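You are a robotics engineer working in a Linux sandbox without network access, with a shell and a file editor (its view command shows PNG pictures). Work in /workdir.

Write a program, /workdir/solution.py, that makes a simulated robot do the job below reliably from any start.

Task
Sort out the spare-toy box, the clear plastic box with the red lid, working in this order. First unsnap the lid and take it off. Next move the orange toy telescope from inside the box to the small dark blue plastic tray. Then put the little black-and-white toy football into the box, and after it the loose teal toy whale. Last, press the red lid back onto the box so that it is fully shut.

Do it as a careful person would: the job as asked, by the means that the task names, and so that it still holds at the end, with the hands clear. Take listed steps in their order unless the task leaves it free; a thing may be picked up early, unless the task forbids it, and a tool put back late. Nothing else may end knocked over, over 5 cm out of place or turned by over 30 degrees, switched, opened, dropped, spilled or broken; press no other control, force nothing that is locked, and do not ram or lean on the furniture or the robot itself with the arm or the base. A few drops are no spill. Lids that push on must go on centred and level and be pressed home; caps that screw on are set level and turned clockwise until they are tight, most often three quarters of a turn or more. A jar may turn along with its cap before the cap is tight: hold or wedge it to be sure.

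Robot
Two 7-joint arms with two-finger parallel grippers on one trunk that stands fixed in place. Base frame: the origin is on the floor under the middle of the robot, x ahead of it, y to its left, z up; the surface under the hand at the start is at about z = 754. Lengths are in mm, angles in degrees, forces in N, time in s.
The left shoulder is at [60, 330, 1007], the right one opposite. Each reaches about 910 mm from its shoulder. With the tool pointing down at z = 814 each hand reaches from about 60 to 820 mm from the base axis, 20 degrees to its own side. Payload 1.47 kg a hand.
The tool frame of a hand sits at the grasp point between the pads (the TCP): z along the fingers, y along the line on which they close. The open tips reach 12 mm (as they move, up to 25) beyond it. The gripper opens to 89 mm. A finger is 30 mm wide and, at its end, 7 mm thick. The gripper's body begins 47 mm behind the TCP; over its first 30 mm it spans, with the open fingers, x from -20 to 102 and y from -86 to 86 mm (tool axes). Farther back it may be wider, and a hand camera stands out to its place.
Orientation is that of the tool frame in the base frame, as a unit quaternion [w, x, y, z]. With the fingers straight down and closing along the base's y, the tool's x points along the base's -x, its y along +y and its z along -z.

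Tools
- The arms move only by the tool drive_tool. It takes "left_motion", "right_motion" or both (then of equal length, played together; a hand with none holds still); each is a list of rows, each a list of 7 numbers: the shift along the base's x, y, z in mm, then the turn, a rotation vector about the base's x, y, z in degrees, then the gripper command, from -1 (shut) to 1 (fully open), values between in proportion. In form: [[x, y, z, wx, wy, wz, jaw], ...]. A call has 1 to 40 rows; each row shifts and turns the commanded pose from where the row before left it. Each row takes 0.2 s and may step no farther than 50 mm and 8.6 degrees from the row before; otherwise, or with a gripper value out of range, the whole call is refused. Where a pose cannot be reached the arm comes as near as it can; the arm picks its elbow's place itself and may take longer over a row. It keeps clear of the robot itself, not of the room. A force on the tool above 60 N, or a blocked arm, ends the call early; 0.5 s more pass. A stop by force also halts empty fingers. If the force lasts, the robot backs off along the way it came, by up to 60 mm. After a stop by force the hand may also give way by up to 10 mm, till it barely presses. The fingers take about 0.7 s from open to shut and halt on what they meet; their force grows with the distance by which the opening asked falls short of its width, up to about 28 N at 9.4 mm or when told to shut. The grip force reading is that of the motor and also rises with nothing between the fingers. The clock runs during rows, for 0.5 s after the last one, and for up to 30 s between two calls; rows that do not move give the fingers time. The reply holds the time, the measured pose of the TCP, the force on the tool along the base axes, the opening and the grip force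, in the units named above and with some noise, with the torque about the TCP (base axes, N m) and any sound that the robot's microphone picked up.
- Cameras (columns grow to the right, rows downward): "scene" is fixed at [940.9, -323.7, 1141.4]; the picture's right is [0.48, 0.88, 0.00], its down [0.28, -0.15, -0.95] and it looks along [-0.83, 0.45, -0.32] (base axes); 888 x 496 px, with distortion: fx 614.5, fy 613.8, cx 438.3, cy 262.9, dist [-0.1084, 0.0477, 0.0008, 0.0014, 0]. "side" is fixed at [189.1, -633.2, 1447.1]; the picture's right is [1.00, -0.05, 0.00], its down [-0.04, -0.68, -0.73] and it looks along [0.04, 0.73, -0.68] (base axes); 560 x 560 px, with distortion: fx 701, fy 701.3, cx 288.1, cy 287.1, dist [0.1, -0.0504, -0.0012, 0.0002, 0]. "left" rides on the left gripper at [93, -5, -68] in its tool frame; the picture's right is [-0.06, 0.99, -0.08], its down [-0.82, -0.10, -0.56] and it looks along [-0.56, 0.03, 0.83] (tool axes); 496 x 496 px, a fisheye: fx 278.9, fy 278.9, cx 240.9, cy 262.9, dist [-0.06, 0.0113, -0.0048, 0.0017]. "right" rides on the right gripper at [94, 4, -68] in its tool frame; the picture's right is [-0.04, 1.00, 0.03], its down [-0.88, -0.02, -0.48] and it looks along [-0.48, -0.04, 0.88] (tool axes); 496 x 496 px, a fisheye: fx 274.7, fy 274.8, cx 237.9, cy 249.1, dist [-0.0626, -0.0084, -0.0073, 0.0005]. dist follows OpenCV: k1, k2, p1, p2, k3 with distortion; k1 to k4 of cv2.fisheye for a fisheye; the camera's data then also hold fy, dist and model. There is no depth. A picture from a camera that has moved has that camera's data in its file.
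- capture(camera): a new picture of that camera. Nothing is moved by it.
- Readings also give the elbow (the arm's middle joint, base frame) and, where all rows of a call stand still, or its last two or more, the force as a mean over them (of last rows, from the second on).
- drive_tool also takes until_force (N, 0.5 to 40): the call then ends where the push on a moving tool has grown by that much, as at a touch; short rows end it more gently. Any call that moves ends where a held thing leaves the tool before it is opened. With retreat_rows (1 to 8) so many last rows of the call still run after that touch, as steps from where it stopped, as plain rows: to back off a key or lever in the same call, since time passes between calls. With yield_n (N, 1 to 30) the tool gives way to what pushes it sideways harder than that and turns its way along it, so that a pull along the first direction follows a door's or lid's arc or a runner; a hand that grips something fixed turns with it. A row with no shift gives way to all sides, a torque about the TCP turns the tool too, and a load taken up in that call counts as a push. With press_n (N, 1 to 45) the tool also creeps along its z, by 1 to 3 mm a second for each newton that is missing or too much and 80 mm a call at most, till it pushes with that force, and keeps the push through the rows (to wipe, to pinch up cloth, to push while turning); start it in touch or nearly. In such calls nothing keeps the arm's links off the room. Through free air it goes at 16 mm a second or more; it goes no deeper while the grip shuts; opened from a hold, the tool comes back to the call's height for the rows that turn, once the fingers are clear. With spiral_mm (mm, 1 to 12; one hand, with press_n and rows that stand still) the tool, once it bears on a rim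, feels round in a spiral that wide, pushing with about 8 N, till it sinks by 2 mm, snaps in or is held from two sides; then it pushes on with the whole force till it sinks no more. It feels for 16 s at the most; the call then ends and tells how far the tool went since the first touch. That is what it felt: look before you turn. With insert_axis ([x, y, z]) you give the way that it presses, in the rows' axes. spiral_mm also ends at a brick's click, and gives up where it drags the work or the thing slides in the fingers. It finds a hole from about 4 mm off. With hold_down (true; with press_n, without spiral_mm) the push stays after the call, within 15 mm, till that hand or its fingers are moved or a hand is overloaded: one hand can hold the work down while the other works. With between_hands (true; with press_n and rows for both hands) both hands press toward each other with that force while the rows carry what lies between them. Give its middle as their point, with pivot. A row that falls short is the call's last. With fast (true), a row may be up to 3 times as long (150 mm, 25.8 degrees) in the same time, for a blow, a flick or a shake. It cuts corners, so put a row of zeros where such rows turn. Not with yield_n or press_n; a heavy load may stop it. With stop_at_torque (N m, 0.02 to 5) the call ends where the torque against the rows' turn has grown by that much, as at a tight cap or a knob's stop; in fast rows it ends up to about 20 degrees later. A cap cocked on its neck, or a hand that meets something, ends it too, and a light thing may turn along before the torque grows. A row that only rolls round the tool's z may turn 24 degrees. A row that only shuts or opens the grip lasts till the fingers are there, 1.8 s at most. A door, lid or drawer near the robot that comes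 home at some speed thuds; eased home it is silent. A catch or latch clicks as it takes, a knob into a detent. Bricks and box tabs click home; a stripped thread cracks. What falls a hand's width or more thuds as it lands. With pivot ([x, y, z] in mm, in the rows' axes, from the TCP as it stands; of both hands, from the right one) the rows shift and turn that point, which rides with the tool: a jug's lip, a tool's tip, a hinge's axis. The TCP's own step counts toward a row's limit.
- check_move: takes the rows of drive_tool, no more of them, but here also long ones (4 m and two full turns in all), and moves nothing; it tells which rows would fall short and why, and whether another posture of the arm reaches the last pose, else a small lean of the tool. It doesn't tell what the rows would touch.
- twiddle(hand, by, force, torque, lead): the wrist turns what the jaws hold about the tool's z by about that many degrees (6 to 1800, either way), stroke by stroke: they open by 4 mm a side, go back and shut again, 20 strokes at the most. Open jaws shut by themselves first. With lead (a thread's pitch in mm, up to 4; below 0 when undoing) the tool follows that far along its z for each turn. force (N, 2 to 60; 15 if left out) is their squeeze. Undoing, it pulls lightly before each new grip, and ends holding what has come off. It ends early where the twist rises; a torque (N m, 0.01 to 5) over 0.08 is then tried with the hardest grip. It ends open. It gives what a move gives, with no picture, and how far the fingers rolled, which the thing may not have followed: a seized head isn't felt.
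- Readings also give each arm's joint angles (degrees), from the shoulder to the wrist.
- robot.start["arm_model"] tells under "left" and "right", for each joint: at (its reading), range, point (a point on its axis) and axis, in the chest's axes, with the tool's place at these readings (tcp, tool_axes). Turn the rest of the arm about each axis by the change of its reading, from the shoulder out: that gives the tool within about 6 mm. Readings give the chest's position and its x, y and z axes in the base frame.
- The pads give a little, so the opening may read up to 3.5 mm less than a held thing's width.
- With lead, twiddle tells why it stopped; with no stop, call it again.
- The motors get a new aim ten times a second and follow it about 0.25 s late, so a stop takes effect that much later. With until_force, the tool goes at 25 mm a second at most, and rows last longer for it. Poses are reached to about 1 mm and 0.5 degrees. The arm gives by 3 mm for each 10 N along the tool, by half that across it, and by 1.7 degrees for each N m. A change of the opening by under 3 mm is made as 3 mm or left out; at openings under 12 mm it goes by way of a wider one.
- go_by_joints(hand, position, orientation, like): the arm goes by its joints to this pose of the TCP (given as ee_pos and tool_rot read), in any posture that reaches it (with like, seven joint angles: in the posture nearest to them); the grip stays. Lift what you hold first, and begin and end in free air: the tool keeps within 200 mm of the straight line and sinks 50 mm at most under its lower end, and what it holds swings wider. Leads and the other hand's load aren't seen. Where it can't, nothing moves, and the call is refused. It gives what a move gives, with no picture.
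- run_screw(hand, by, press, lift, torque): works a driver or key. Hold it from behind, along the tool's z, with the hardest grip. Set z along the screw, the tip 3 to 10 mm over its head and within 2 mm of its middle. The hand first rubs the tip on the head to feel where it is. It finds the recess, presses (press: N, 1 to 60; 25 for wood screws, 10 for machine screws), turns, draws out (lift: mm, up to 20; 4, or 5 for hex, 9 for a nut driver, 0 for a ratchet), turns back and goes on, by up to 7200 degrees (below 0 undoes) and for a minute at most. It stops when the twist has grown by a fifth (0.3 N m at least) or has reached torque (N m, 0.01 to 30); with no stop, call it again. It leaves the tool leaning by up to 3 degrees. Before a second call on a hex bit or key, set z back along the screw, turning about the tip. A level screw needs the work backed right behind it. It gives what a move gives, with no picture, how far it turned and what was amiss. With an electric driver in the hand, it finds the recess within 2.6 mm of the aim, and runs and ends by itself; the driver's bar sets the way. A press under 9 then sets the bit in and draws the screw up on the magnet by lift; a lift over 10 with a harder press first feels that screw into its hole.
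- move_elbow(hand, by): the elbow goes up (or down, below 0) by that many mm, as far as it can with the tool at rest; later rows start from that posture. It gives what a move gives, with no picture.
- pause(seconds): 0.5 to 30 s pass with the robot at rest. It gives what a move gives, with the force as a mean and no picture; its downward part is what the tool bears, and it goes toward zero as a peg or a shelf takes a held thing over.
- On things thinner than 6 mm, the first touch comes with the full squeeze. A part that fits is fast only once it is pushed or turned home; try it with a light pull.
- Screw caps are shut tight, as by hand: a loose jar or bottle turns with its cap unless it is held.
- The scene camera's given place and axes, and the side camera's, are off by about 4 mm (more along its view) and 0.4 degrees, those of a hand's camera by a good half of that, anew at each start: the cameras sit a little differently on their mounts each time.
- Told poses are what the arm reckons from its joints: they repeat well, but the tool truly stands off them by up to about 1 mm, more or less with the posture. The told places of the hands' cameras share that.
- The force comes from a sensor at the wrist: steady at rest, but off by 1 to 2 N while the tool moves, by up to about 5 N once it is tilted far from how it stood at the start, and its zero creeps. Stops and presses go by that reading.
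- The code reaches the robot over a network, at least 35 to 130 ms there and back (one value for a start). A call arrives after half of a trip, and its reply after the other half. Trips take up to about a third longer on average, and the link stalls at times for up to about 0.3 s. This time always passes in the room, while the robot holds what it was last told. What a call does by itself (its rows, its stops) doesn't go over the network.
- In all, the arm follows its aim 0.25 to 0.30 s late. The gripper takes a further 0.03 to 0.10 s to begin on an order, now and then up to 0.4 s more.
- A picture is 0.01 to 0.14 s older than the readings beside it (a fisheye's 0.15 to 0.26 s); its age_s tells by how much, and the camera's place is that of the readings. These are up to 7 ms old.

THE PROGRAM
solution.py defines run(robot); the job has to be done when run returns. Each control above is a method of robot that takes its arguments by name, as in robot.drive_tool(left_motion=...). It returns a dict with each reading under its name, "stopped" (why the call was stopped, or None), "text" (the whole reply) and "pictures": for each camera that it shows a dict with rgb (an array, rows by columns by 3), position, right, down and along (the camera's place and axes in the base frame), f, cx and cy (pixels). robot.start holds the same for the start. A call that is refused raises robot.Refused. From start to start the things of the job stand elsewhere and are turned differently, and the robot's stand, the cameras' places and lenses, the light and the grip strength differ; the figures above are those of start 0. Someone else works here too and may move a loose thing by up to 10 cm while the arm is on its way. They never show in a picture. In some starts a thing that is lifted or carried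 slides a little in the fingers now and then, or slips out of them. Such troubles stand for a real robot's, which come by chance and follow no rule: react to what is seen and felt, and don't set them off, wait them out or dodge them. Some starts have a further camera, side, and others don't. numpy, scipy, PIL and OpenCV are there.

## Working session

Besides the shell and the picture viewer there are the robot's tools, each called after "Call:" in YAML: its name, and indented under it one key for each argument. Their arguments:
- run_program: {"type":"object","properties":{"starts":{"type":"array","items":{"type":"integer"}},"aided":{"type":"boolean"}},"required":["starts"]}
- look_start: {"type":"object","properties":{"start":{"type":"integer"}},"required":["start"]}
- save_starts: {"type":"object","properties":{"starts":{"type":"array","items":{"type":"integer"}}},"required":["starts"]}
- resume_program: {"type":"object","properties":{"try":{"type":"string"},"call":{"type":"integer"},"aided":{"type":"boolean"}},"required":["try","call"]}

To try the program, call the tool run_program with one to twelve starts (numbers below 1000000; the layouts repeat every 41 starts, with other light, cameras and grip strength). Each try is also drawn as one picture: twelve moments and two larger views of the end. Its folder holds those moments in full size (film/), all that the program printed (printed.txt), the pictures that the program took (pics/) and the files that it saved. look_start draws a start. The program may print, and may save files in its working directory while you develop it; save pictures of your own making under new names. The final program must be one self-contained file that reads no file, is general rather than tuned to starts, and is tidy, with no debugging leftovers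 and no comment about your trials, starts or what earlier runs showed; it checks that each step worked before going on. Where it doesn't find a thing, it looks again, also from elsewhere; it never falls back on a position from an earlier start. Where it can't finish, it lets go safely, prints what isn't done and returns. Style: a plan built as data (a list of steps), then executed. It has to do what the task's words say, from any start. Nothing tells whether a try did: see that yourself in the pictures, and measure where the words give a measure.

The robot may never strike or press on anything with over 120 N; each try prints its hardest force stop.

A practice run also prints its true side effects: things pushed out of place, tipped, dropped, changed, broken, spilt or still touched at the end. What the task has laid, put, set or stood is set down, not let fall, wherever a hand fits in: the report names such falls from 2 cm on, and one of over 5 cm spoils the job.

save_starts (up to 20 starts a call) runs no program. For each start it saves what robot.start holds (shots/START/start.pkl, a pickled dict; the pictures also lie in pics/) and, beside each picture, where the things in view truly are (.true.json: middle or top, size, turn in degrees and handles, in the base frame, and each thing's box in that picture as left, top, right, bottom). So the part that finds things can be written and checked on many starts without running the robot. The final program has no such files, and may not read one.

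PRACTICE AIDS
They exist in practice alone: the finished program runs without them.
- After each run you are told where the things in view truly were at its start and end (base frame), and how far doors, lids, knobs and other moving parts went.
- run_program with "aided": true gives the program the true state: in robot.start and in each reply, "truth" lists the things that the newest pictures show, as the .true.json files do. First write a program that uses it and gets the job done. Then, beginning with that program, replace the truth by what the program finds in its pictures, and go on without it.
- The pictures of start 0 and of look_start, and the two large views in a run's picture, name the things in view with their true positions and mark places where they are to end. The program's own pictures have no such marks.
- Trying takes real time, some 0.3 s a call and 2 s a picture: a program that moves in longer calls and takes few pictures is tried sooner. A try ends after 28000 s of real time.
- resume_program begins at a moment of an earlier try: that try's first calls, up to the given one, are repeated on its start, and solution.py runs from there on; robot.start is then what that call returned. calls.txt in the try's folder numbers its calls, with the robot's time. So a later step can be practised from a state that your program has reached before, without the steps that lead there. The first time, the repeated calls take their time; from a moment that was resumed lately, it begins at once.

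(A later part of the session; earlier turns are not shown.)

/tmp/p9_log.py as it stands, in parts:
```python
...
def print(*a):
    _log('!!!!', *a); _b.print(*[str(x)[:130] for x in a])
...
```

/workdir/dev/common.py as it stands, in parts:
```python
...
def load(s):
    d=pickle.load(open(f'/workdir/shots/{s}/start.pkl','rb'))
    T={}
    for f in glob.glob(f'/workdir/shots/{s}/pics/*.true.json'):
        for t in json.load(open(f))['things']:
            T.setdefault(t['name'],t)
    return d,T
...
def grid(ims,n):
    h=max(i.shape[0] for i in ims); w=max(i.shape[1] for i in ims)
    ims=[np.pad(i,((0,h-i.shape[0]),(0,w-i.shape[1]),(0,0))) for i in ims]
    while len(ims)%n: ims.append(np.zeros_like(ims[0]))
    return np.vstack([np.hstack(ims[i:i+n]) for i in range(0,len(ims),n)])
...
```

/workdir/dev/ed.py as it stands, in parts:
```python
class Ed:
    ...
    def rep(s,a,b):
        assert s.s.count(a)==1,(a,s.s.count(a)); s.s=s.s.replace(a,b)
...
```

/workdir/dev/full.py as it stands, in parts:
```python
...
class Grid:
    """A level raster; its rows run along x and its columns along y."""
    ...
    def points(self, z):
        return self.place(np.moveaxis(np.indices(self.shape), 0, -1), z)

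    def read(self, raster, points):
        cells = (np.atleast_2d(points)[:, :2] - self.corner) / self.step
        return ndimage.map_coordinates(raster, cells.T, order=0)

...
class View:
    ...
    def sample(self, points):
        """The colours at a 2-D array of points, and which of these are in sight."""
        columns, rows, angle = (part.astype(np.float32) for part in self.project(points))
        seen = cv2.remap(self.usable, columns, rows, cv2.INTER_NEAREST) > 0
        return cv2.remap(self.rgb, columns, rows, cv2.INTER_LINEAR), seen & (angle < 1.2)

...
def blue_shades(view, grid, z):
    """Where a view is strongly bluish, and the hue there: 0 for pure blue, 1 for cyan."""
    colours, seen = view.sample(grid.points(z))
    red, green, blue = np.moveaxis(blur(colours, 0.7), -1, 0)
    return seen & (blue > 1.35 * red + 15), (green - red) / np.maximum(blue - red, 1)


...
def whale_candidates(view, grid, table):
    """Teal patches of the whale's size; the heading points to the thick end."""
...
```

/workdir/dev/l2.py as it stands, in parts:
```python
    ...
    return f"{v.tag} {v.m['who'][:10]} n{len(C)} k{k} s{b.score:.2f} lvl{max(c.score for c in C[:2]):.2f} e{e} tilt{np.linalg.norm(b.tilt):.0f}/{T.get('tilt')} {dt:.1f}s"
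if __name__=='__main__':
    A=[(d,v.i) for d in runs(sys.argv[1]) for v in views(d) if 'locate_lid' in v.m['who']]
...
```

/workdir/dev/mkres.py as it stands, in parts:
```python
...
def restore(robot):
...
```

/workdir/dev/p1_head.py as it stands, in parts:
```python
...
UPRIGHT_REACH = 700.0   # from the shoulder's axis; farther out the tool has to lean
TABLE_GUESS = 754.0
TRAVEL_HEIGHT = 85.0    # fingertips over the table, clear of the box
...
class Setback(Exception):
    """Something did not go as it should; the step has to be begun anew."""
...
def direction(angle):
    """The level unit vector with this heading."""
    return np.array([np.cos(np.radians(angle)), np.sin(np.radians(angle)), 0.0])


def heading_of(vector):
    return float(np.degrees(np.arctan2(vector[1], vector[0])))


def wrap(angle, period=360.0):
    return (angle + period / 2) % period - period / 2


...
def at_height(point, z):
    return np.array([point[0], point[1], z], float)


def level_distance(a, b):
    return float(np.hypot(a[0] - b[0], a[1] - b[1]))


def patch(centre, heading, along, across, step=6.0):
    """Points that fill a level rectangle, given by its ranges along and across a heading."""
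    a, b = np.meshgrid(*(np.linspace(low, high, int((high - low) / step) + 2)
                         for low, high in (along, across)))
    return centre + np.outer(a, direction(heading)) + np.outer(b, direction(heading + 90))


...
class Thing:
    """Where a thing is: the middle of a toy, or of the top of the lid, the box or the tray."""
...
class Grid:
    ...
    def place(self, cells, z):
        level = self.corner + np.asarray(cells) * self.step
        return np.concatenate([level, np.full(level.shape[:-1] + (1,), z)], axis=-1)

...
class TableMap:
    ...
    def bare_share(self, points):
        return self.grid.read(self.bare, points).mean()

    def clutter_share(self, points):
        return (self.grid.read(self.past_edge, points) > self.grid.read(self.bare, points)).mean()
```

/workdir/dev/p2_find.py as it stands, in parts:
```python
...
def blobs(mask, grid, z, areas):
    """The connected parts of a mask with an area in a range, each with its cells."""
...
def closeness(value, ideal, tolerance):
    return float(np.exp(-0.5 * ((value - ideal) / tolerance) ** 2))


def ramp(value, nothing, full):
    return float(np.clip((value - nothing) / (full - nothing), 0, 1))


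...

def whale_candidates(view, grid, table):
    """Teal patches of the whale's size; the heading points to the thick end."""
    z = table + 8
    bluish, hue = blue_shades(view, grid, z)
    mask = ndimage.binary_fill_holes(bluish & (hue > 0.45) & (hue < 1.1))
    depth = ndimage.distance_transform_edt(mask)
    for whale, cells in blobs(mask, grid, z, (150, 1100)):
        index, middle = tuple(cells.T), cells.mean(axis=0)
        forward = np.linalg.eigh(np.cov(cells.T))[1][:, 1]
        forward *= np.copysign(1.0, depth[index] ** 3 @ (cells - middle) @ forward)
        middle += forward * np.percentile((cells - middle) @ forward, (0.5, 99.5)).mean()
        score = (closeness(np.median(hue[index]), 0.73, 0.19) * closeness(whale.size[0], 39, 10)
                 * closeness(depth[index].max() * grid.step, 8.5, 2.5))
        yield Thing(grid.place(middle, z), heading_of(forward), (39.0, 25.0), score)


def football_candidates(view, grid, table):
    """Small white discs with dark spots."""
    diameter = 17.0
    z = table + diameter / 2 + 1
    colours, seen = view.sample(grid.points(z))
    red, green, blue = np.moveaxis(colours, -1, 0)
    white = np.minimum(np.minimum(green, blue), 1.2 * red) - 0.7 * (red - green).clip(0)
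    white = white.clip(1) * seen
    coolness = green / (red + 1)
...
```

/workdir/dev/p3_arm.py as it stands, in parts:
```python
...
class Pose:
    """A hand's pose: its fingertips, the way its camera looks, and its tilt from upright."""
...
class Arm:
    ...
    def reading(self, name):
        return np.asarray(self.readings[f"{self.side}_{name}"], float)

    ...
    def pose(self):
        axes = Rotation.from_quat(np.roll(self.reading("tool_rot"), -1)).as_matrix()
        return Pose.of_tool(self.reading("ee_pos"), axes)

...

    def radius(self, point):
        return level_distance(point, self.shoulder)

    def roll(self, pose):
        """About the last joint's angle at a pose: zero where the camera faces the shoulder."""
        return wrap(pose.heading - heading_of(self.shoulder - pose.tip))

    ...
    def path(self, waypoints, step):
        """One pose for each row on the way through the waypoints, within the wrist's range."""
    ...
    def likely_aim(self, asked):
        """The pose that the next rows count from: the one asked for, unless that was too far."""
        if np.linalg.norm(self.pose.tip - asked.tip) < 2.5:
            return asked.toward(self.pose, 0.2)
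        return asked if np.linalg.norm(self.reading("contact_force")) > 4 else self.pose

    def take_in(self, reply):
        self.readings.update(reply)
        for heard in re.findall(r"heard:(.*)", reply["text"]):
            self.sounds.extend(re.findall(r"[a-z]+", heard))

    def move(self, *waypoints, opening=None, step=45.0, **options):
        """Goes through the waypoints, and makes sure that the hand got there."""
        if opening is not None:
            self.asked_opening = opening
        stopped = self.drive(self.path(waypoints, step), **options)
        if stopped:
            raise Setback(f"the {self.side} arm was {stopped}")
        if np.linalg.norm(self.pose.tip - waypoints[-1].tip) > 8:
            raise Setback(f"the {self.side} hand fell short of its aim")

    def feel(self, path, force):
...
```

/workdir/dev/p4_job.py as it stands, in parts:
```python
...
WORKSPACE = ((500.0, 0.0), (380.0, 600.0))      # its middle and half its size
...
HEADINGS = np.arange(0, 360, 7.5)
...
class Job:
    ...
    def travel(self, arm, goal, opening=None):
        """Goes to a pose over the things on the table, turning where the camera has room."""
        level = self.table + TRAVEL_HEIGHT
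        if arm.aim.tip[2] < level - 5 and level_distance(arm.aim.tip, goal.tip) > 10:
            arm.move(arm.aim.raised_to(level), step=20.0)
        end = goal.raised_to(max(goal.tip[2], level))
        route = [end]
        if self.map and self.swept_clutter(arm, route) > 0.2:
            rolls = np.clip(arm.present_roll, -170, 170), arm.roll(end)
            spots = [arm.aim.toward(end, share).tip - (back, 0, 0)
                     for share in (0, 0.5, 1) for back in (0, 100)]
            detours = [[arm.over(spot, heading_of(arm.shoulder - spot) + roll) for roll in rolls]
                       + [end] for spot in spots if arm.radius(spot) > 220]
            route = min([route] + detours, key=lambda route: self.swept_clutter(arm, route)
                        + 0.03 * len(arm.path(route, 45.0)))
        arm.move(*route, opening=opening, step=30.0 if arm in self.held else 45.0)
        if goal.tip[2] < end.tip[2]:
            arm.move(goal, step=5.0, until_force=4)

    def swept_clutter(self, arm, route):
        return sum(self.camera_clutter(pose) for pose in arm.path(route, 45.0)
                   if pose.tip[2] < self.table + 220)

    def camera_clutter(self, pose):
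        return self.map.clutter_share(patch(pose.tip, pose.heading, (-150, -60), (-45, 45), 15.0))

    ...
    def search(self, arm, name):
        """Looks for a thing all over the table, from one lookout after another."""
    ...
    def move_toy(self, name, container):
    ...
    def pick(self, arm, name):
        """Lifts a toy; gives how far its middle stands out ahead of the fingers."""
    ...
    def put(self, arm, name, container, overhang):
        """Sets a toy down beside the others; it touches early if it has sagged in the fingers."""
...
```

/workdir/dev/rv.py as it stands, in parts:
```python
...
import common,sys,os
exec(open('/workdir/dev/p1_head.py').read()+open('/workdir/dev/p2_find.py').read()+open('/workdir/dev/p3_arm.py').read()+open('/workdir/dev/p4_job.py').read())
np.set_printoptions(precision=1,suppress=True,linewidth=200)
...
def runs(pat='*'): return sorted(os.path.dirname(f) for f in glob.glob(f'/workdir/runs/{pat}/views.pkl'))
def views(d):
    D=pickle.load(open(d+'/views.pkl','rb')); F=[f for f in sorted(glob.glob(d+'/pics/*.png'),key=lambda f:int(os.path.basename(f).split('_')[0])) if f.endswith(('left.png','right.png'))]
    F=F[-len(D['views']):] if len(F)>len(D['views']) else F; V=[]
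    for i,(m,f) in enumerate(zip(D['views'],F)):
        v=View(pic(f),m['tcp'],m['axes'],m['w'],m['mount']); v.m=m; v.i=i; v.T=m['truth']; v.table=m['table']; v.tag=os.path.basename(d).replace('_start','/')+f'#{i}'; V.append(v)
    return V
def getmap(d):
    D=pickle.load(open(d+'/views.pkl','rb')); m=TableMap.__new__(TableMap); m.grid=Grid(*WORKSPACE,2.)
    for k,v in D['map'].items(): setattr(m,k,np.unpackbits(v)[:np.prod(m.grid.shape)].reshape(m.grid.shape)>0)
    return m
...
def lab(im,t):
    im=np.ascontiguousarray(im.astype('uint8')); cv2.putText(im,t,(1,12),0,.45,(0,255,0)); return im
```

```bash
cd /workdir/runs && sed -n '/====  put the football/,$p' 035_start134/log.txt | cut -c1-260 | head -48; grep -E "^(3[0-9]|4[0-9]) " 035_start134/log.txt | grep " R " | cut -c1-150
```

```text
====  put the football into the box
52 112.3 travel<locate R [ 425.2 -170.7  844.1] h-173 F [0.3 0.  0.3] w40.6 q [ 97 -17 -72 140 -22  48  33] 
53 LOOK #11 right
      spot football [ 464.3 -164.3  769.1] h0.0 tilt[0. 0.] s0.99
      spot tray NONE
54 113.8 pick<move_toy R [ 463.3 -164.   831.3] h-173 F [0.1 0.1 0.3] w37.1 q [ 126  -14 -103  132  -19   46   29] 
55 119.0 pick<move_toy R [ 463.6 -164.3  758.8] h-173 F [-0.1  0.4  0.7] w37.1 q [ 142  -25 -121  134  -36   38   41] TOUCH
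56 120.6 pick<move_toy R [ 464.6 -164.8  761.6] h-173 F [0.3 0.2 0.3] w37.1 q [ 142  -25 -121  134  -35   39   40] 
57 121.7 pick<move_toy R [ 464.5 -164.8  761.6] h-173 F [0.3 0.3 0.3] w16.4 q [ 142  -25 -121  134  -35   39   40] 
58 123.5 pick<move_toy R [ 464.  -164.6  844.8] h-173 F [0.1 0.2 0.6] w16.4 q [121 -12 -97 132 -17  48  28] 
59 127.1 travel<locate R [422.6 114.3 844.8] h90 F [0.1 0.1 0.5] w16.4 q [175 -61 -99  95 -61  80 175]  right hand out of reach, approached as far as the arm can: row 15 (row 15: joint 1, 7 at its end (1 is at the 
!!!! put the football into the box: the right hand fell short of its aim
60 129.8 travel<set_toy_aside R [ 482.2 -170.8  844.6] h60 F [0.2 0.4 0.7] w16.4 q [123 -23 -99 128 -30  52 163] 
61 135.6 set_toy_aside<let_go R [ 483.1 -170.4  761.4] h60 F [0.  0.4 1.1] w16.4 q [ 139  -31 -118  130  -42   43  171] TOUCH
62 136.5 release<set_toy_aside R [ 482.3 -170.9  761.5] h60 F [0.  0.  0.8] w27.7 q [ 138  -31 -118  130  -42   43  171] 
63 138.1 release<set_toy_aside R [ 483.1 -170.6  844.9] h60 F [0.1 0.7 0.4] w27.7 q [123 -22 -99 128 -29  52 162] 
64 139.5 travel<locate R [ 502.7 -136.   843.6] h60 F [-0.2  0.2  0.5] w39.8 q [ 138  -27 -109  121  -32   54  166] 
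65 LOOK #12 right
      spot football [ 483.5 -170.   769.1] h0.0 tilt[0. 0.] s1.00
66 141.2 pick<move_toy R [ 483.6 -170.   831.9] h53 F [0.2 0.5 0.6] w36.7 q [ 131  -18 -108  129  -23   48  165] 
67 146.4 pick<move_toy R [ 483.2 -170.4  758.9] h53 F [0.2 0.1 1.1] w36.7 q [ 144  -28 -123  130  -37   40  175] TOUCH
68 147.2 pick<move_toy R [ 483.2 -170.3  761.2] h53 F [0.  0.1 0.3] w36.7 q [ 143  -27 -123  130  -37   40  174] 
69 148.4 pick<move_toy R [ 483.2 -170.3  761.2] h53 F [0.1 0.1 0.3] w16.4 q [ 143  -27 -123  130  -37   40  174] 
70 150.2 pick<move_toy R [ 482.7 -170.2  844.8] h52 F [-0.1  0.4  0.7] w16.4 q [ 127  -16 -104  128  -21   49  164] 
71 152.7 travel<locate R [429.9  82.6 845.1] h79 F [0.3 0.3 0.5] w16.4 q [ 175  -41 -115  102  -41   64  175]  right hand out of reach, approached as far as the arm can: row 10 (row 10: joint 1, 7 at its end (1 is at the 
!!!! put the football into the box: the right hand fell short of its aim
72 155.2 travel<set_toy_aside R [ 483.  -170.5  843.6] h52 F [-0.1  0.6  0.4] w16.4 q [ 127  -16 -104  129  -21   49  164] 
73 161.0 set_toy_aside<let_go R [ 483.7 -170.4  761.1] h52 F [0.  0.2 0.8] w16.4 q [ 143  -27 -122  130  -37   40  175] TOUCH
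74 161.9 release<set_toy_aside R [ 483.7 -170.4  761.1] h52 F [0.2 0.4 0.4] w27.7 q [ 143  -27 -122  130  -37   40  175] 
75 163.5 release<set_toy_aside R [ 483.5 -170.7  844.3] h52 F [0.  0.4 0.2] w27.7 q [ 127  -16 -104  129  -22   49  164] 
76 164.9 travel<locate R [ 507.5 -138.2  844.9] h52 F [0.2 0.3 0.4] w39.8 q [ 141  -24 -114  120  -27   54  170] 
77 LOOK #13 right
      spot football [ 484.2 -170.1  769.1] h0.0 tilt[0. 0.] s0.99
78 166.6 pick<move_toy R [ 483.8 -170.8  831.7] h52 F [0.1 0.5 0.4] w36.7 q [ 130  -19 -108  129  -24   48  166] 
79 171.8 pick<move_toy R [ 483.8 -170.3  758.9] h52 F [-0.1  0.2  0.7] w36.7 q [ 143  -28 -123  130  -38   40  175] TOUCH
80 172.6 pick<move_toy R [ 483.8 -170.5  761. ] h52 F [-0.1  0.4  0.2] w36.7 q [ 143  -28 -122  130  -37   41  175] 
81 173.5 pick<move_toy R [ 483.8 -170.5  762. ] h52 F [0.1 0.4 0.2] w16.4 q [ 142  -28 -122  130  -37   41  174] 
82 175.3 pick<move_toy R [ 484.1 -170.3  844.3] h52 F [0.1 0.3 0.4] w16.4 q [ 127  -18 -104  128  -22   50  165] 
83 177.8 travel<locate R [430.3  82.1 844.2] h79 F [0.1 0.1 0.4] w16.4 q [ 175  -41 -115  103  -41   64  176]  right hand out of reach, approached as far as the arm can: row 10 (row 10: joint 1, 7 at its end (1 is at the 
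!!!! put the football into the box: the right hand fell short of its aim
84 180.5 travel<set_toy_aside R [ 483.9 -170.3  844.4] h53 F [0.2 0.2 0.2] w16.4 q [ 128  -16 -105  128  -21   49  164] 
85 186.2 set_toy_aside<let_go R [ 484.8 -169.7  761.7] h53 F [0.  0.6 0.9] w16.4 q [ 143  -28 -122  130  -37   40  174] TOUCH
86 187.3 release<set_toy_aside R [ 484.6 -170.   761.6] h53 F [0.1 0.4 0.5] w28.1 q [ 143  -28 -122  130  -37   40  174] 
87 188.8 release<set_toy_aside R [ 484.8 -170.8  844.6] h53 F [ 0.  -0.1  0. ] w28.1 q [ 127  -17 -104  128  -21   49  164] 
88 190.2 travel<locate R [ 508.  -138.8  844.7] h52 F [0.  0.2 0.3] w40.2 q [ 141  -24 -114  120  -27   53  170] 
89 LOOK #14 right
      spot football [ 485.  -169.5  769.1] h0.0 tilt[0. 0.] s0.99
90 191.4 pick<move_toy R [ 484.1 -169.2  832.5] h52 F [-0.1  0.3  0.4] w36.7 q [ 131  -18 -108  128  -24   48  166] 
30 70.9 release_box<let_go R [377.2 101.  775.3] h173 F [-0.1  0.3  0.3] w88.5 q [ 65  37  15 118 -89  76 152] 
31 73.1 release_box<let_go R [322.8 107.2 860.3] h-175 F [0.1 0.4 0.3] w88.5 q [ 65  18  20 132 -89  71 146] 
32 76.3 release_box<let_go R [301.8 -50.  859.7] h173 F [0.1 0.5 0.6] w88.5 q [ 66 -13 -16 144  -4  48  60] 
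33 78.8 travel<rest R [ 299.2 -450.2 1029.9] h154 F [0.3 0.  0.3] w88.5 q [ 34 -58 -36 135 -30  96  37] 
37 87.4 travel<locate R [406.4  55.7 845.5] h-97 F [-0.1  0.9  0.6] w40.2 q [ 95  24 -52 113  23  54 -51] 
39 89.0 pick<move_toy R [412.7  85.9 833.1] h-98 F [ 0.1  0.5 -0.1] w40.2 q [ 92  30 -48 107  27  55 -50] 
40 94.2 pick<move_toy R [413.3  86.1 762.1] h-98 F [0.  0.2 0.9] w40.2 q [ 88  37 -42 109  33  47 -55] TOUCH
41 95.0 pick<move_toy R [413.4  86.  765.3] h-98 F [0.6 0.1 0.3] w40.2 q [ 88  36 -42 109  33  48 -54] 
42 96.2 pick<move_toy R [413.4  86.  765.1] h-98 F [0.7 0.1 0.4] w20.7 q [ 88  36 -42 109  33  48 -54] 
43 97.9 pick<move_toy R [413.2  86.2 844.3] h-98 F [0.3 0.3 0.1] w20.7 q [ 92  29 -48 106  26  56 -50] 
44 100.1 travel<locate R [ 313.4 -108.9  844.3] h-151 F [ 0.2  0.3 -0.3] w20.7 q [ 92 -27 -52 151 -28  50  34] 
46 101.6 put<move_toy R [359.6 -85.6 831.8] h-152 F [0.1 0.6 0.7] w20.7 q [104 -14 -64 143 -18  44  24] 
47 106.5 put<move_toy R [359.2 -85.5 765.3] h-151 F [0.2 0.5 0.9] w20.3 q [107  10 -66 146  18  31  -3] TOUCH
48 107.5 release<put R [359.2 -85.5 765.2] h-151 F [0.3 0.3 0.6] w31.2 q [107  10 -66 146  18  31  -3] 
49 108.8 release<put R [359.5 -85.4 845. ] h-152 F [0.3 0.5 0.4] w31.2 q [104 -17 -64 142 -21  48  27] 
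```

```bash
cd /workdir/runs && grep -E "====|spot|LOOK" 035_start126/log.txt | cut -c1-100 | paste -sd' ' | sed 's/  */ /g; s/tilt\[[-0. ]*\]//g; s/ \([0-9]* LOOK\)/\n\1/g' | head -60
```

```text
==== look over the table
1 LOOK #0 left
2 LOOK #1 right
4 LOOK #2 left
6 LOOK #3 right
8 LOOK #4 left spot lid [436. 29.5 828.5] h-3.3 tilt[-1. 1.6] s0.98 spot tray [ 309.5 -142.7 785. ] h-72.1  s0.86 spot whale [ 337.4 -308. 769. ] h-83.6  s0.49 spot football [ 312.4 -261. 770.5] h0.0  s0.98 ==== unsnap the lid and take it off
11 LOOK #5 left spot lid [433.2 29.1 828.8] h-3.1 tilt[ 0.1 -0.4] s1.00 spot tray [ 312.7 -140.6 785. ] h-72.0  s0.77 spot whale NONE spot football NONE
13 LOOK #6 left
34 LOOK #7 left spot lid [441.6 162.7 781.2] h-3.0 tilt[-0.1 3.1] s1.00 ==== move the telescope to the tray
37 LOOK #8 right spot telescope [434.6 25.1 773.2] h264.3  s1.00 spot box [434.5 27. 818.7] h-3.8  s1.00
44 LOOK #9 right spot tray [ 307.8 -143.4 783.2] h-71.9  s0.76
50 LOOK #10 right spot tray [ 307.5 -144.2 783.2] h-72.2  s0.84 spot telescope [ 308.9 -141.8 773.2] h-73.0  s0.97 ==== put the football into the box
52 LOOK #11 right spot football [ 313.5 -261.4 768.7] h0.0  s1.00 spot tray NONE
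59 LOOK #12 right spot box [433.5 27.7 819.4] h-3.7  s1.00
65 LOOK #13 right spot box [433.4 28.2 819.2] h-3.7  s1.00 spot football [403.4 28.4 768.7] h0.0  s0.97 ==== put the whale into the box
67 LOOK #14 right spot whale [ 338.5 -308.6 767.2] h-82.2  s0.40
69 LOOK #15 right spot whale [ 339. -308.5 767.2] h-87.3  s0.32
71 LOOK #16 right spot whale [ 340. -310.3 767.2] h-91.6  s0.34
73 LOOK #17 right spot whale [ 337.4 -309.4 767.2] h-84.2  s0.37
75 LOOK #18 right spot whale NONE
78 LOOK #19 left spot whale NONE
80 LOOK #20 left spot whale [ 337. -301.6 767.2] h-107.2  s0.56
83 LOOK #21 right spot whale [ 339.4 -308.6 767.2] h-83.2  s0.41
85 LOOK #22 right spot whale [ 338.7 -308.3 767.2] h-87.1  s0.36
87 LOOK #23 right spot whale [ 339.9 -310.3 767.2] h-91.1  s0.37
89 LOOK #24 right spot whale [ 338.1 -309.2 767.2] h-83.4  s0.38
91 LOOK #25 right spot whale NONE
94 LOOK #26 left spot whale NONE
96 LOOK #27 left spot whale [ 338. -302.1 767.2] h-104.7  s0.68
99 LOOK #28 right spot whale [ 339. -308.8 767.2] h-83.0  s0.41
101 LOOK #29 right spot whale [ 339.3 -308.5 767.2] h-87.7  s0.36
103 LOOK #30 right spot whale [ 340.2 -310.5 767.2] h-92.4  s0.37
105 LOOK #31 right spot whale NONE
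107 LOOK #32 right spot whale NONE
110 LOOK #33 left spot whale NONE
112 LOOK #34 left spot whale [ 337.8 -302.5 767.2] h-104.2  s0.70
115 LOOK #35 right spot whale [ 339.4 -308.9 767.2] h-82.7  s0.40
117 LOOK #36 right spot whale [ 339. -309. 767.2] h-87.1  s0.32
119 LOOK #37 right spot whale [ 339.6 -310.5 767.2] h-90.9  s0.36
121 LOOK #38 right spot whale NONE
123 LOOK #39 right spot whale NONE
126 LOOK #40 left spot whale NONE
128 LOOK #41 left spot whale [ 336.4 -301.9 767.2] h-107.8  s0.47
131 LOOK #42 right spot whale [ 338.4 -308.8 767.2] h-83.2  s0.40
138 LOOK #43 right spot box [434. 27.8 819.9] h-3.7  s1.00 spot football [403.9 27.7 768.7] h0.0  s0.98
144 LOOK #44 right spot box [434. 28.2 820.1] h-3.6  s1.00 spot whale NONE ==== press the lid back onto the box
147 LOOK #45 left spot box [433.4 27. 819.8] h-3.6  s1.00
149 LOOK #46 left spot lid [441.1 162.2 781. ] h-3.0 tilt[-0.1 3.1] s1.00
152 LOOK #47 left
159 LOOK #48 left
166 LOOK #49 left spot lid [434.5 22.1 828.4] h-3.7 tilt[-0.4 -0.3] s1.00 ==== take the hands clear
```

```bash
cd /workdir/dev && cat > g7.py <<'E'
from rv import *
d='/workdir/runs/035_start126'
V=views(d); ims=[];hs=[]
for i,c in ((14,(338,-308)),(18,(338,-308)),(20,(338,-308)),(44,(463,20))):
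    v=V[i]; g=Grid(c,40,.25); col,seen=v.sample(g.points(v.table+8))
    g1=Grid(c,40,1.); b,h=blue_shades(v,g1,v.table+8)
    print(v.tag,v.m['side'],np.percentile(h[b],(10,50,90)).round(2).tolist(),b.sum(),[ (t.size,round(t.score,2)) for t in whale_candidates(v,g1,v.table)], ndimage.distance_transform_edt(ndimage.binary_fill_holes(b&(h>.45)&(h<1.1))).max(), np.median(v.sample(g1.points(v.table+8))[0][b],axis=0))
    ims.append(lab(col,v.tag)); hs.append(cv2.resize((np.dstack([b,b&(h>.45)&(h<1.1),b*0])*255).astype('uint8'),col.shape[:2],interpolation=0))
cv2.imwrite('g7.png',np.vstack([np.hstack(ims),np.hstack(hs),np.hstack([cv2.resize(V[i].rgb.astype('uint8'),(321,321)) for i in (14,18,20,44)])])[...,::-1])
E
python3 g7.py; cat > q1.py <<'E'
import glob,re,numpy as np
for f in sorted(sum((glob.glob(f'/workdir/runs/0{n}*/log.txt') for n in (22,29,30,32,35)),[])):
    o=[]
    for s in 'LR':
        Q=np.array([[int(x) for x in m.split()] for m in re.findall(r' %s \[.* q \[([^\]]*)\]'%s,open(f).read())]); o.append(f'{s}{Q[:,0].min()},{Q[:,0].max()}/{Q[:,2].min()},{Q[:,2].max()}')
    print(f.split('/')[3][9:],*o,end=' | ')
E
python3 q1.py; python3 -c "
import pickle,glob
s=pickle.load(open(sorted(glob.glob('/workdir/shots/*/start.pkl'))[0],'rb'))
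for k in ('left','right'): print(k,s['arm_model'][k])"
```

```text
035/126#14 right [0.97, 0.99, 1.0] 486 [((39.0, 25.0), 0.4)] 8.54400374531753 [ 39.5 147.1 148.6]
13 L-41,22/-10,70 R-39,163/-110,60 | 15 L16,70/-45,-12 R-21,39/-7,53 | 17 L-12,23/-10,17 R20,76/-41,14 | 18 L-11,23/-12,24 R0,57/-22,60 | 19 L-11,26/-13,27 R20,172/-118,19 | 22 L-11,27/-13,24 R3,75/-41,54 | 25 L-14,23/-10,21 R14,76/-42,18 | 26 L-8,30/-15,23 R2,176/-115,33 | 29 L-12,22/-11,27 R-107,75/-41,142 | 4 L-1,40/-24,13 R2,83/-58,37 | 52 L-10,28/-14,19 R-110,53/-24,141 | 8 L4,54/-34,2 R-22,46/-12,61 | 48 L-20,27/-13,34 R-106,45/-20,143 | 50 L12,68/-43,-22 R-10,54/-14,26 | 51 L-23,8/-6,28 R-11,61/-33,48 | 66 L-10,32/-17,16 R-5,48/-19,36 | 73 L14,68/-43,-5 R-43,76/-18,67 | 74 L0,49/-30,0 R-16,54/-18,26 | 76 L-11,26/-13,25 R17,79/-44,56 | 79 L-10,29/-15,25 R20,173/-116,16 | 41 L-12,23/-12,23 R-21,81/-34,47 | 42 L-15,23/-10,13 R-13,60/-18,20 | 46 L-1,50/-31,4 R3,54/-24,39 | 48 L-20,13/-6,34 R-106,45/-20,143 | 51 L-24,8/-4,28 R-11,61/-33,48 | 53 L-9,29/-15,15 R-11,53/-20,47 | 62 L3,49/-30,3 R-7,57/-21,48 | 79 L-10,29/-15,25 R21,173/-118,16 | 100 L2,50/-31,5 R7,67/-32,44 | 101 L-15,17/-8,33 R21,172/-119,18 | 102 L0,51/-31,4 R-6,51/-20,43 | 103 L-38,-8/6,49 R-15,56/-20,50 | 115 L0,49/-30,0 R-9,51/-15,31 | 120 L-20,10/-6,37 R22,173/-116,14 | 123 L-10,28/-15,21 R-14,83/-36,39 | 124 L7,68/-43,-17 R-9,62/-19,18 | 64 L-10,28/-14,20 R-2,126/-110,32 | 68 L-16,18/-9,18 R-30,38/-2,50 | 71 L-14,30/-16,34 R-113,45/-20,141 | 72 L-12,23/-12,28 R2,132/-120,30 | 105 L13,68/-43,-4 R14,125/-108,24 | 112 L-12,23/-12,28 R18,80/-46,61 | 113 L-12,32/-18,27 R0,103/-77,32 | 123 L-10,28/-15,22 R-14,94/-44,38 | 125 L-14,20/-10,32 R-105,51/-23,144 | 126 L-11,65/-41,24 R21,167/-112,34 | 134 L7,52/-33,-8 R3,176/-123,23 | 137 L-13,28/-14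,11 R-1,58/-18,29 | 71 L-10,30/-16,24 R3,111/-98,29 | left {'at': [64.65, -27.74, -48.27, 122.82, -20.83, 77.35, -155.36], 'range': [[-175.0, 175.0], [-116.0, 118.0], [-175.0, 175.0], [-3.0, 181.0], [-175.0, 175.0], [-95.0, 178.0], [-175.0, 175.0]], 'point': [[60.0, 330.0, 0.0], [60.0, 330.0, 0.0], [1.6, 453.3, 259.3], [50.3, 442.1, 275.6], [379.9, 321.1, 271.2], [379.9, 321.1, 271.2], [448.9, 289.4, 174.1]], 'axis': [[0.0, 0.0, -1.0], [0.9037, 0.4281, 0.0], [0.1993, -0.4207, -0.885], [0.3189, 0.8818, -0.3474], [-0.8867, 0.407, 0.2192], [0.4171, 0.9089, -0.0004], [0.0004, 0.0003, 1.0]], 'slides': [False, False, False, False, False, False, False], 'tcp': [448.9, 289.4, 24.3], 'tool_axes': [[-1.0, 0.0002, 0.0004], [0.0002, 1.0, -0.0003], [-0.0004, -0.0003, -1.0]]}
right {'at': [50.38, -16.19, -12.17, 106.25, -3.38, 89.54, -141.27], 'range': [[-175.0, 175.0], [-116.0, 118.0], [-175.0, 175.0], [-3.0, 181.0], [-175.0, 175.0], [-95.0, 178.0], [-175.0, 175.0]], 'point': [[60.0, -330.0, 0.0], [60.0, -330.0, 0.0], [7.9, -392.9, 281.4], [47.9, -362.0, 295.7], [318.4, -151.1, 370.6], [318.4, -151.1, 370.6], [377.8, -103.5, 273.7]], 'axis': [[0.0, 0.0, 1.0], [-0.7703, 0.6377, 0.0], [-0.1778, -0.2147, 0.9604], [-0.6239, 0.7793, 0.0588], [0.7804, 0.6253, -0.0071], [-0.6253, 0.7804, -0.0002], [0.0008, 0.0004, -1.0]], 'slides': [False, False, False, False, False, False, False], 'tcp': [377.9, -103.4, 123.9], 'tool_axes': [[-1.0, 0.0004, -0.0008], [0.0004, 1.0, 0.0004], [0.0008, 0.0004, -1.0]]}Traceback (most recent call last):
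  File "/workdir/dev/g7.py", line 7, in <module>
    print(v.tag,v.m['side'],np.percentile(h[b],(10,50,90)).round(2).tolist(),b.sum(),[ (t.size,round(t.score,2)) for t in whale_candidates(v,g1,v.table)], ndimage.distance_transform_edt(ndimage.binary_fill_holes(b&(h>.45)&(h<1.1))).max(), np.median(v.sample(g1.points(v.table+8))[0][b],axis=0))
                            ~~~~~~~~~~~~~^^^^^^^^^^^^^^^^^
    return _quantile_unchecked(
        a, q, axis, out, overwrite_input, method, keepdims, weights)
    return _ureduce(a,
                    func=_quantile_ureduce_func,
    ...<5 lines>...
                    overwrite_input=overwrite_input,
                    method=method)
    r = func(a, **kwargs)
    result = _quantile(arr,
                       quantiles=q,
    ...<2 lines>...
                       out=out,
                       weights=wgt)
    slices_having_nans = np.isnan(arr[-1, ...])
                                  ~~~^^^^^^^^^
IndexError: index -1 is out of bounds for axis 0 with size 0
```

View /workdir/dev/g7.png

```text
The path /workdir/dev/g7.png does not exist. Please provide a valid path.
```

```bash
cd /workdir/dev && sed -i 's/(18,(338/(17,(338/; s/(14,18,20,44)/(14,17,20,44)/' g7.py && python3 g7.py; cat > g8.py <<'E'
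from rv import *
import re
from multiprocessing import Pool
def job(d):
    o=[]
    L=open(d+'/log.txt').read(); 
    if 'put the whale' not in L: return o
    L=L[L.index('put the whale'):]; m=re.search(r'LOOK #(\d+) \w+\n(?:.*TRUTH.*\n)* +spot whale \[([^\]]*)\]',L)
    if not m: return o
    V=views(d); c=np.array(m.group(2).split(),float)
    tray=V[int(m.group(1))].m['things']['tray']['centre']
    for v in (V[int(m.group(1))],V[4]):
        r=[]
        for cc,hs,z in ((c,16,8),(tray,30,20)):
            g=Grid(cc,hs,1.); b,h=blue_shades(v,g,v.table+z); r.append(np.median(h[b]) if b.sum()>50 else np.nan)
        o.append((v.tag,*r))
    return o
if __name__=='__main__':
    D=[d for p in ('018*','019*','022*','029*','030*','032*','035*') for d in runs(p)]
    with Pool(2) as p: R=sum(p.map(job,D),[])
    np.set_printoptions(precision=2)
    print(np.sort([r[1] for r in R])); print(np.nanpercentile([r[2] for r in R],(0,5,50,95,100)))
E
python3 g8.py
```

```text
035/126#14 right [0.97, 0.99, 1.0] 486 [((39.0, 25.0), 0.4)] 8.54400374531753 [ 39.5 147.1 148.6]
035/126#17 right [0.96, 0.98, 1.03] 503 [((39.0, 25.0), 0.37)] 9.219544457292887 [ 63.8 151.2 153.1]
035/126#20 left [0.82, 0.84, 0.88] 301 [((39.0, 25.0), 0.56)] 6.708203932499369 [ 84.8 175.9 191. ]
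035/126#44 right [0.98, 0.99, 1.02] 505 [((39.0, 25.0), 0.37)] 8.54400374531753 [ 40.  137.5 138.9]
[0.46 0.51 0.52 0.53 0.56 0.57 0.59 0.59 0.6  0.6  0.6  0.61 0.62 0.62 0.62 0.62 0.62 0.62 0.63 0.63 0.64 0.65 0.65 0.65 0.65 0.66 0.66 0.66 0.66 0.66 0.67 0.67 0.67 0.67 0.67 0.67 0.67 0.68 0.68
 0.68 0.68 0.68 0.68 0.68 0.68 0.68 0.68 0.69 0.69 0.69 0.69 0.69 0.7  0.7  0.7  0.7  0.7  0.7  0.7  0.7  0.7  0.7  0.71 0.71 0.71 0.71 0.71 0.71 0.71 0.71 0.71 0.71 0.71 0.71 0.72 0.72 0.72 0.72
 0.72 0.72 0.72 0.73 0.73 0.73 0.73 0.73 0.74 0.74 0.74 0.74 0.74 0.74 0.74 0.74 0.75 0.75 0.75 0.75 0.75 0.75 0.76 0.76 0.76 0.76 0.77 0.77 0.77 0.77 0.78 0.79 0.8  0.8  0.81 0.81 0.82 0.83 0.85
 0.85 0.85 0.85 0.86 0.87 0.89 0.93 0.99  nan  nan  nan]
[0.22 0.25 0.31 0.38 0.43]
```

View /workdir/dev/g7.png

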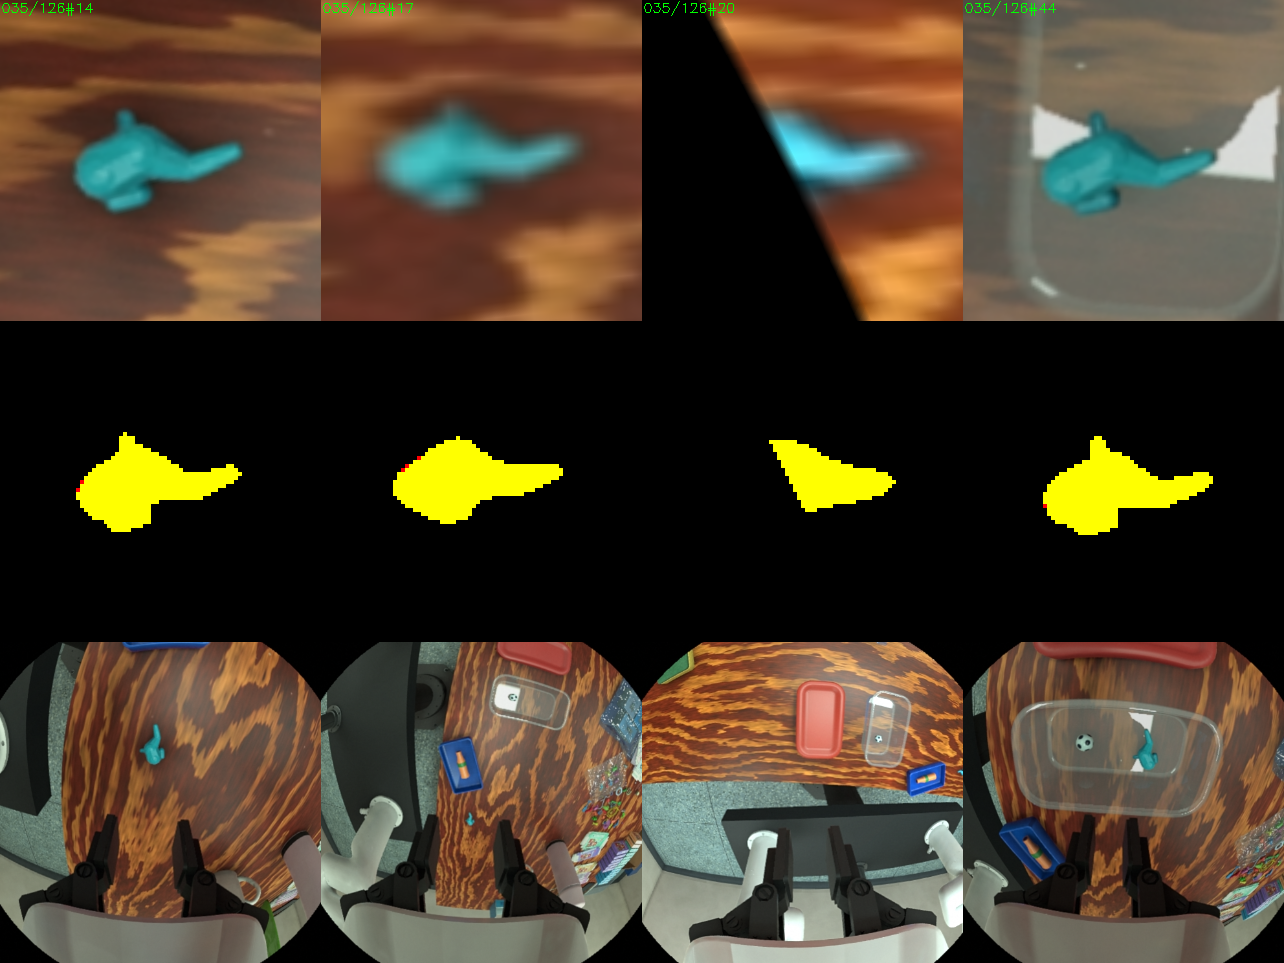

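```bash
cd /workdir/dev && cp p2_find.py p2_find.bak && python3 - <<'E'
from ed import Ed
with Ed('p2_find.py') as e:
    e.rep('''    mask = ndimage.binary_fill_holes(bluish & (hue > 0.45) & (hue < 1.1))
    depth = ndimage.distance_transform_edt(mask)
    for whale, cells in blobs(mask, grid, z, (150, 1100)):
        index, middle = tuple(cells.T), cells.mean(axis=0)
        forward = np.linalg.eigh(np.cov(cells.T))[1][:, 1]
        forward *= np.copysign(1.0, depth[index] ** 3 @ (cells - middle) @ forward)
        middle += forward * np.percentile((cells - middle) @ forward, (0.5, 99.5)).mean()
        score = (closeness(np.median(hue[index]), 0.73, 0.19) * closeness(whale.size[0], 39, 10)
                 * closeness(depth[index].max() * grid.step, 8.5, 2.5))
        yield Thing(grid.place(middle, z), heading_of(forward), (39.0, 25.0), score)
''','''    for least_hue in (0.36, 0.5):
        mask = ndimage.binary_fill_holes(bluish & (hue > least_hue) & (hue < least_hue + 0.8))
        depth = ndimage.distance_transform_edt(mask)
        for whale, cells in blobs(mask, grid, z, (150, 1100)):
            index, middle = tuple(cells.T), cells.mean(axis=0)
            forward = np.linalg.eigh(np.cov(cells.T))[1][:, 1]
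            forward *= np.copysign(1.0, depth[index] ** 3 @ (cells - middle) @ forward)
            middle += forward * np.percentile((cells - middle) @ forward, (0.5, 99.5)).mean()
            teal = np.interp(np.median(hue[index]), (0.38, 0.58, 1.0, 1.35), (0, 1, 1, 0))
            score = (teal * closeness(whale.size[0], 39, 10)
                     * closeness(depth[index].max() * grid.step, 8.5, 2.5))
            yield Thing(grid.place(middle, z), heading_of(forward), (39.0, 25.0), score)
''')
with Ed('p1_head.py') as e:
    e.rep('''TABLE_GUESS =''','''PLUMB_REACH = 450.0     # at this distance from that axis the upper arm can stand upright
TABLE_GUESS =''')
with Ed('p3_arm.py') as e:
    e.rep('''opening=None, step=45.0, **options):''','''opening=None, step=45.0, tolerance=8.0, **options):''')
    e.rep('''        if np.linalg.norm(self.pose.tip - waypoints[-1].tip) > 8:
            raise Setback(f"the {self.side} hand fell short of its aim")
''','''        if self.distance_to(waypoints[-1]) > tolerance:
            raise Setback(f"the {self.side} hand fell short of its aim")

    def unwind(self):
        """Stands the upper arm upright and turns it about itself, back to the usual posture."""
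        self.take_in(self.robot.move_elbow(hand=self.side, by=150))
        outward = heading_of(self.aim.tip - self.shoulder)
        reply = self.robot.go_by_joints(
            hand=self.side, position=self.reading("ee_pos").tolist(),
            orientation=self.reading("tool_rot").tolist(),
            like=[-self.sign * outward, 0, 0, 125, 0, 55, self.sign * self.roll(self.aim)])
        self.take_in(reply)
        self.aim = self.pose
        if reply["stopped"]:
            raise Setback(f"the {self.side} arm was {reply['stopped']}")
''')
    e.rep('''    def radius(self''','''    def distance_to(self, pose):
        return float(np.linalg.norm(self.pose.tip - pose.tip))

    def radius(self''')
    e.rep("if np.linalg.norm(self.pose.tip - asked.tip) < 2.5:","if self.distance_to(asked) < 2.5:")
with Ed('p4_job.py') as e:
    e.rep('''        arm.move(*route, opening=opening, step=30.0 if arm in self.held else 45.0)
        if goal''','''        step = 30.0 if arm in self.held else 45.0
        arm.move(*route, opening=opening, step=step, tolerance=np.inf)
        if arm.distance_to(end) > 8 or abs(arm.reading("joint angles")[0]) > 160:
            self.unwind(arm, end)
            arm.move(end, step=step)
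        if goal''')
    e.rep('''    def swept_clutter(''','''    def unwind(self, arm, goal):
        """Frees an arm whose joints have run to their ends, high up on its way to a goal."""
        outward = direction(heading_of(goal.tip - arm.shoulder))
        tip = at_height(arm.shoulder + PLUMB_REACH * outward, self.table + TRAVEL_HEIGHT + 50)
        heading = min(HEADINGS, key=lambda heading: self.camera_clutter(Pose(tip, heading))
                      + (arm.roll(Pose(tip, heading)) / 200) ** 4
                      + abs(wrap(heading - goal.heading)) / 1000)
        arm.move(Pose(tip, heading), step=30.0, tolerance=30.0)
        arm.unwind()

    def swept_clutter(''')
E
cat > x9.py <<'E'
def run(robot):
    J=restore(robot); J.lid_shut=False
    J.put(J.right,'football','box',J.pick(J.right,'football'))
    J.move_toy('whale','box')
E
python3 mkres.py x9.py 035_start134:11
cat > g9.py <<'E'
from rv import *
import rv,re
from multiprocessing import Pool
src=open('p2_find.bak').read(); ns=dict(vars(rv)); exec(src[src.index('def whale_cand'):src.index('def football_cand')],ns); old=ns['whale_candidates']
def job(d):
    L=open(d+'/log.txt').read()
    if 'put the whale' not in L: return None
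    L=L[L.index('put the whale'):]; m=re.search(r'LOOK #(\d+) \w+\n(?:.*TRUTH.*\n)* +spot whale \[([^\]]*)\]',L)
    if not m: return None
    V=views(d); c=np.array(m.group(2).split(),float); M=getmap(d); vi=V[int(m.group(1))]; o=[]
    for v in V[:5]: v.mount=[w for w in V[7:] if w.m['side']==v.m['side']][0].mount
    for f in (old,whale_candidates):
        for vs,g in ((V[:5],Grid(*WORKSPACE,1.)),([vi],Grid(c,150,1.))):
            C=[t for v in vs for t in f(v,g,vi.table)]
            for t in C:
                gr=patch(t.centre,0.,(-60,60),(-60,60)); t.score*=(1-M.clutter_share(gr))*ramp(M.bare_share(gr),.1,.4)
            o+=[max([t.score for t in C if level_distance(t.centre,c)<20]+[0]),max([t.score for t in C if level_distance(t.centre,c)>=20]+[0])]
    return os.path.basename(d),o
if __name__=='__main__':
    D=[d for p in ('022*','029*','030*','032*','035*') for d in runs(p)]
    with Pool(2) as p: R=[r for r in p.map(job,D) if r]
    np.set_printoptions(precision=2); A=np.array([r[1] for r in R]); print(len(A)); print(np.percentile(A,(0,5,50,95,100),axis=0))
    for n,o in R:
        if o[4]-o[5]<.5 or o[6]-o[7]<.7: print(n,np.array(o))
E
time python3 g9.py; cd ../runs; grep -h -B1 "^     table" 0{22,29,30,32,35}*/log.txt | grep -E "spot (whale|football|telescope)" | awk '{print $2, ($3=="NONE")}' | sort | uniq -c
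```

```text
1458 full.py
035_start134:11 resume at call 53
48
[[0.49 0.   0.4  0.   0.82 0.02 0.88 0.  ]
 [0.7  0.03 0.69 0.   0.83 0.08 0.9  0.  ]
 [0.89 0.16 0.93 0.   0.96 0.3  0.97 0.  ]
 [0.97 0.44 0.99 0.   1.   0.62 1.   0.  ]
 [1.   0.63 0.99 0.   1.   0.74 1.   0.  ]]
022_start13 [0.95 0.37 0.99 0.   0.99 0.5  1.   0.  ]
022_start19 [0.86 0.26 0.87 0.   0.86 0.38 0.88 0.  ]
022_start29 [0.81 0.2  0.98 0.   0.82 0.4  0.99 0.  ]
022_start52 [0.96 0.39 0.92 0.   0.98 0.63 0.96 0.  ]
029_start48 [0.81 0.25 0.96 0.   0.85 0.37 0.98 0.  ]
029_start51 [0.7  0.47 0.79 0.   0.84 0.62 0.96 0.  ]
029_start76 [0.89 0.21 0.94 0.   0.94 0.53 0.97 0.  ]
030_start48 [0.81 0.25 0.97 0.   0.85 0.36 0.98 0.  ]
030_start51 [0.7  0.39 0.76 0.   0.84 0.6  0.92 0.  ]
032_start102 [0.83 0.53 0.91 0.   0.89 0.64 0.96 0.  ]
032_start64 [0.92 0.4  0.97 0.   0.92 0.46 0.97 0.  ]
035_start113 [0.94 0.63 0.99 0.   0.96 0.74 1.   0.  ]
     97 football 0
     49 telescope 0
     47 whale 0
      1 whale 1
real	1m11.463s
user	2m0.399s
sys	0m8.664s
```

Call:
resume_program:
  try: "035_start134"
  call: 53
  aided: false

```text
start 134: the program ran to its end; ended at 170 s after 30 calls; force stops 0; side effects: none; picture: runs/036_start134/film.png
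truly, at the start (base frame, mm): spare toy box middle [411.0, 112.0, 789.0], turned 164.0 degrees; toy telescope middle [411.0, 112.0, 773.0], turned 74.0 degrees; toy tray top [364.0, -82.0, 763.0], turned 28.0 degrees; toy football middle [464.0, -164.0, 767.0], turned -152.0 degrees; spares box top [411.0, 112.0, 763.0], turned 164.0 degrees; toy whale middle [479.0, -62.0, 767.0], turned 56.0 degrees; lid middle [411.0, 112.0, 818.0], turned 164.0 degrees; flask cup middle [623.0, -338.0, 991.0], turned 93.0 degrees; ink-stained blank top left dust flap middle [584.0, 397.0, 760.0], turned to -0.0 degrees (shut -30.0, open 110.0); ink-stained blank top lid tab middle [555.0, 430.0, 759.0], turned to 0.0 degrees (shut 0.0, open 90.0); wrapped card stack middle [711.0, 235.0, 792.0], turned 160.0 degrees; small tray middle [364.0, -82.0, 772.0], turned 28.0 degrees; ink-stained blank top lid middle [568.0, 435.0, 759.0], turned to 90.0 degrees (shut 0.0, open 100.0); wrapped card stack middle [711.0, 234.0, 783.0], turned 161.0 degrees; wrapped card stack middle [715.0, 156.0, 792.0], turned -110.0 degrees; wrapped card stack middle [711.0, 235.0, 774.0], turned 160.0 degrees
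truly, at the end (base frame, mm): spare toy box middle [413.0, 97.0, 789.0], turned 173.0 degrees; toy telescope middle [367.0, -80.0, 773.0], turned 29.0 degrees; toy tray top [364.0, -81.0, 763.0], turned 28.0 degrees; toy football middle [383.0, 101.0, 771.0], turned 103.0 degrees; spares box top [413.0, 97.0, 763.0], turned 173.0 degrees; toy whale middle [444.0, 96.0, 771.0], turned 17.0 degrees; lid middle [428.0, 230.0, 773.0], turned 173.0 degrees; small tray middle [364.0, -81.0, 772.0], turned 28.0 degrees; wrapped card stack middle [715.0, 156.0, 792.0], turned -110.0 degrees; wrapped card stack middle [715.0, 155.0, 783.0], turned -109.0 degrees; wrapped card stack middle [715.0, 156.0, 774.0], turned -110.0 degrees; wrapped card stack middle [715.0, 155.0, 765.0], turned -109.0 degrees; wrapped card stack middle [711.0, 235.0, 792.0], turned 160.0 degrees; wrapped card stack middle [711.0, 234.0, 783.0], turned 161.0 degrees; wrapped card stack middle [711.0, 235.0, 774.0], turned 160.0 degrees; wrapped card stack middle [710.0, 234.0, 765.0], turned 161.0 degrees
truly, parts that move: ink-stained blank top left dust flap turns from -30 (shut) to 110 (open) degrees: -0 at the start, -0 to -0 on the way, -0 at the end; ink-stained blank top lid tab turns from 0 (shut) to 90 (open) degrees: 0 at the start, 0 to 0 on the way, 0 at the end; ink-stained blank top lid turns from 0 (shut) to 100 (open) degrees: 90 at the start, 90 to 90 on the way, 90 at the end; ink-stained blank top right dust flap turns from -30 (shut) to 110 (open) degrees: 0 at the start, 0 to 0 on the way, 0 at the end; ink-stained blank barcode panel turns from 1 (shut) to 179 (open) degrees: 3 at the start, 3 to 3 on the way, 3 at the end; ink-stained blank front panel turns from 1 (shut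) to 179 (open) degrees: 3 at the start, 3 to 3 on the way, 3 at the end; ink-stained blank side panel turns from 3 (shut) to 90 (open) degrees: 3 at the start, 3 to 3 on the way, 3 at the end
```

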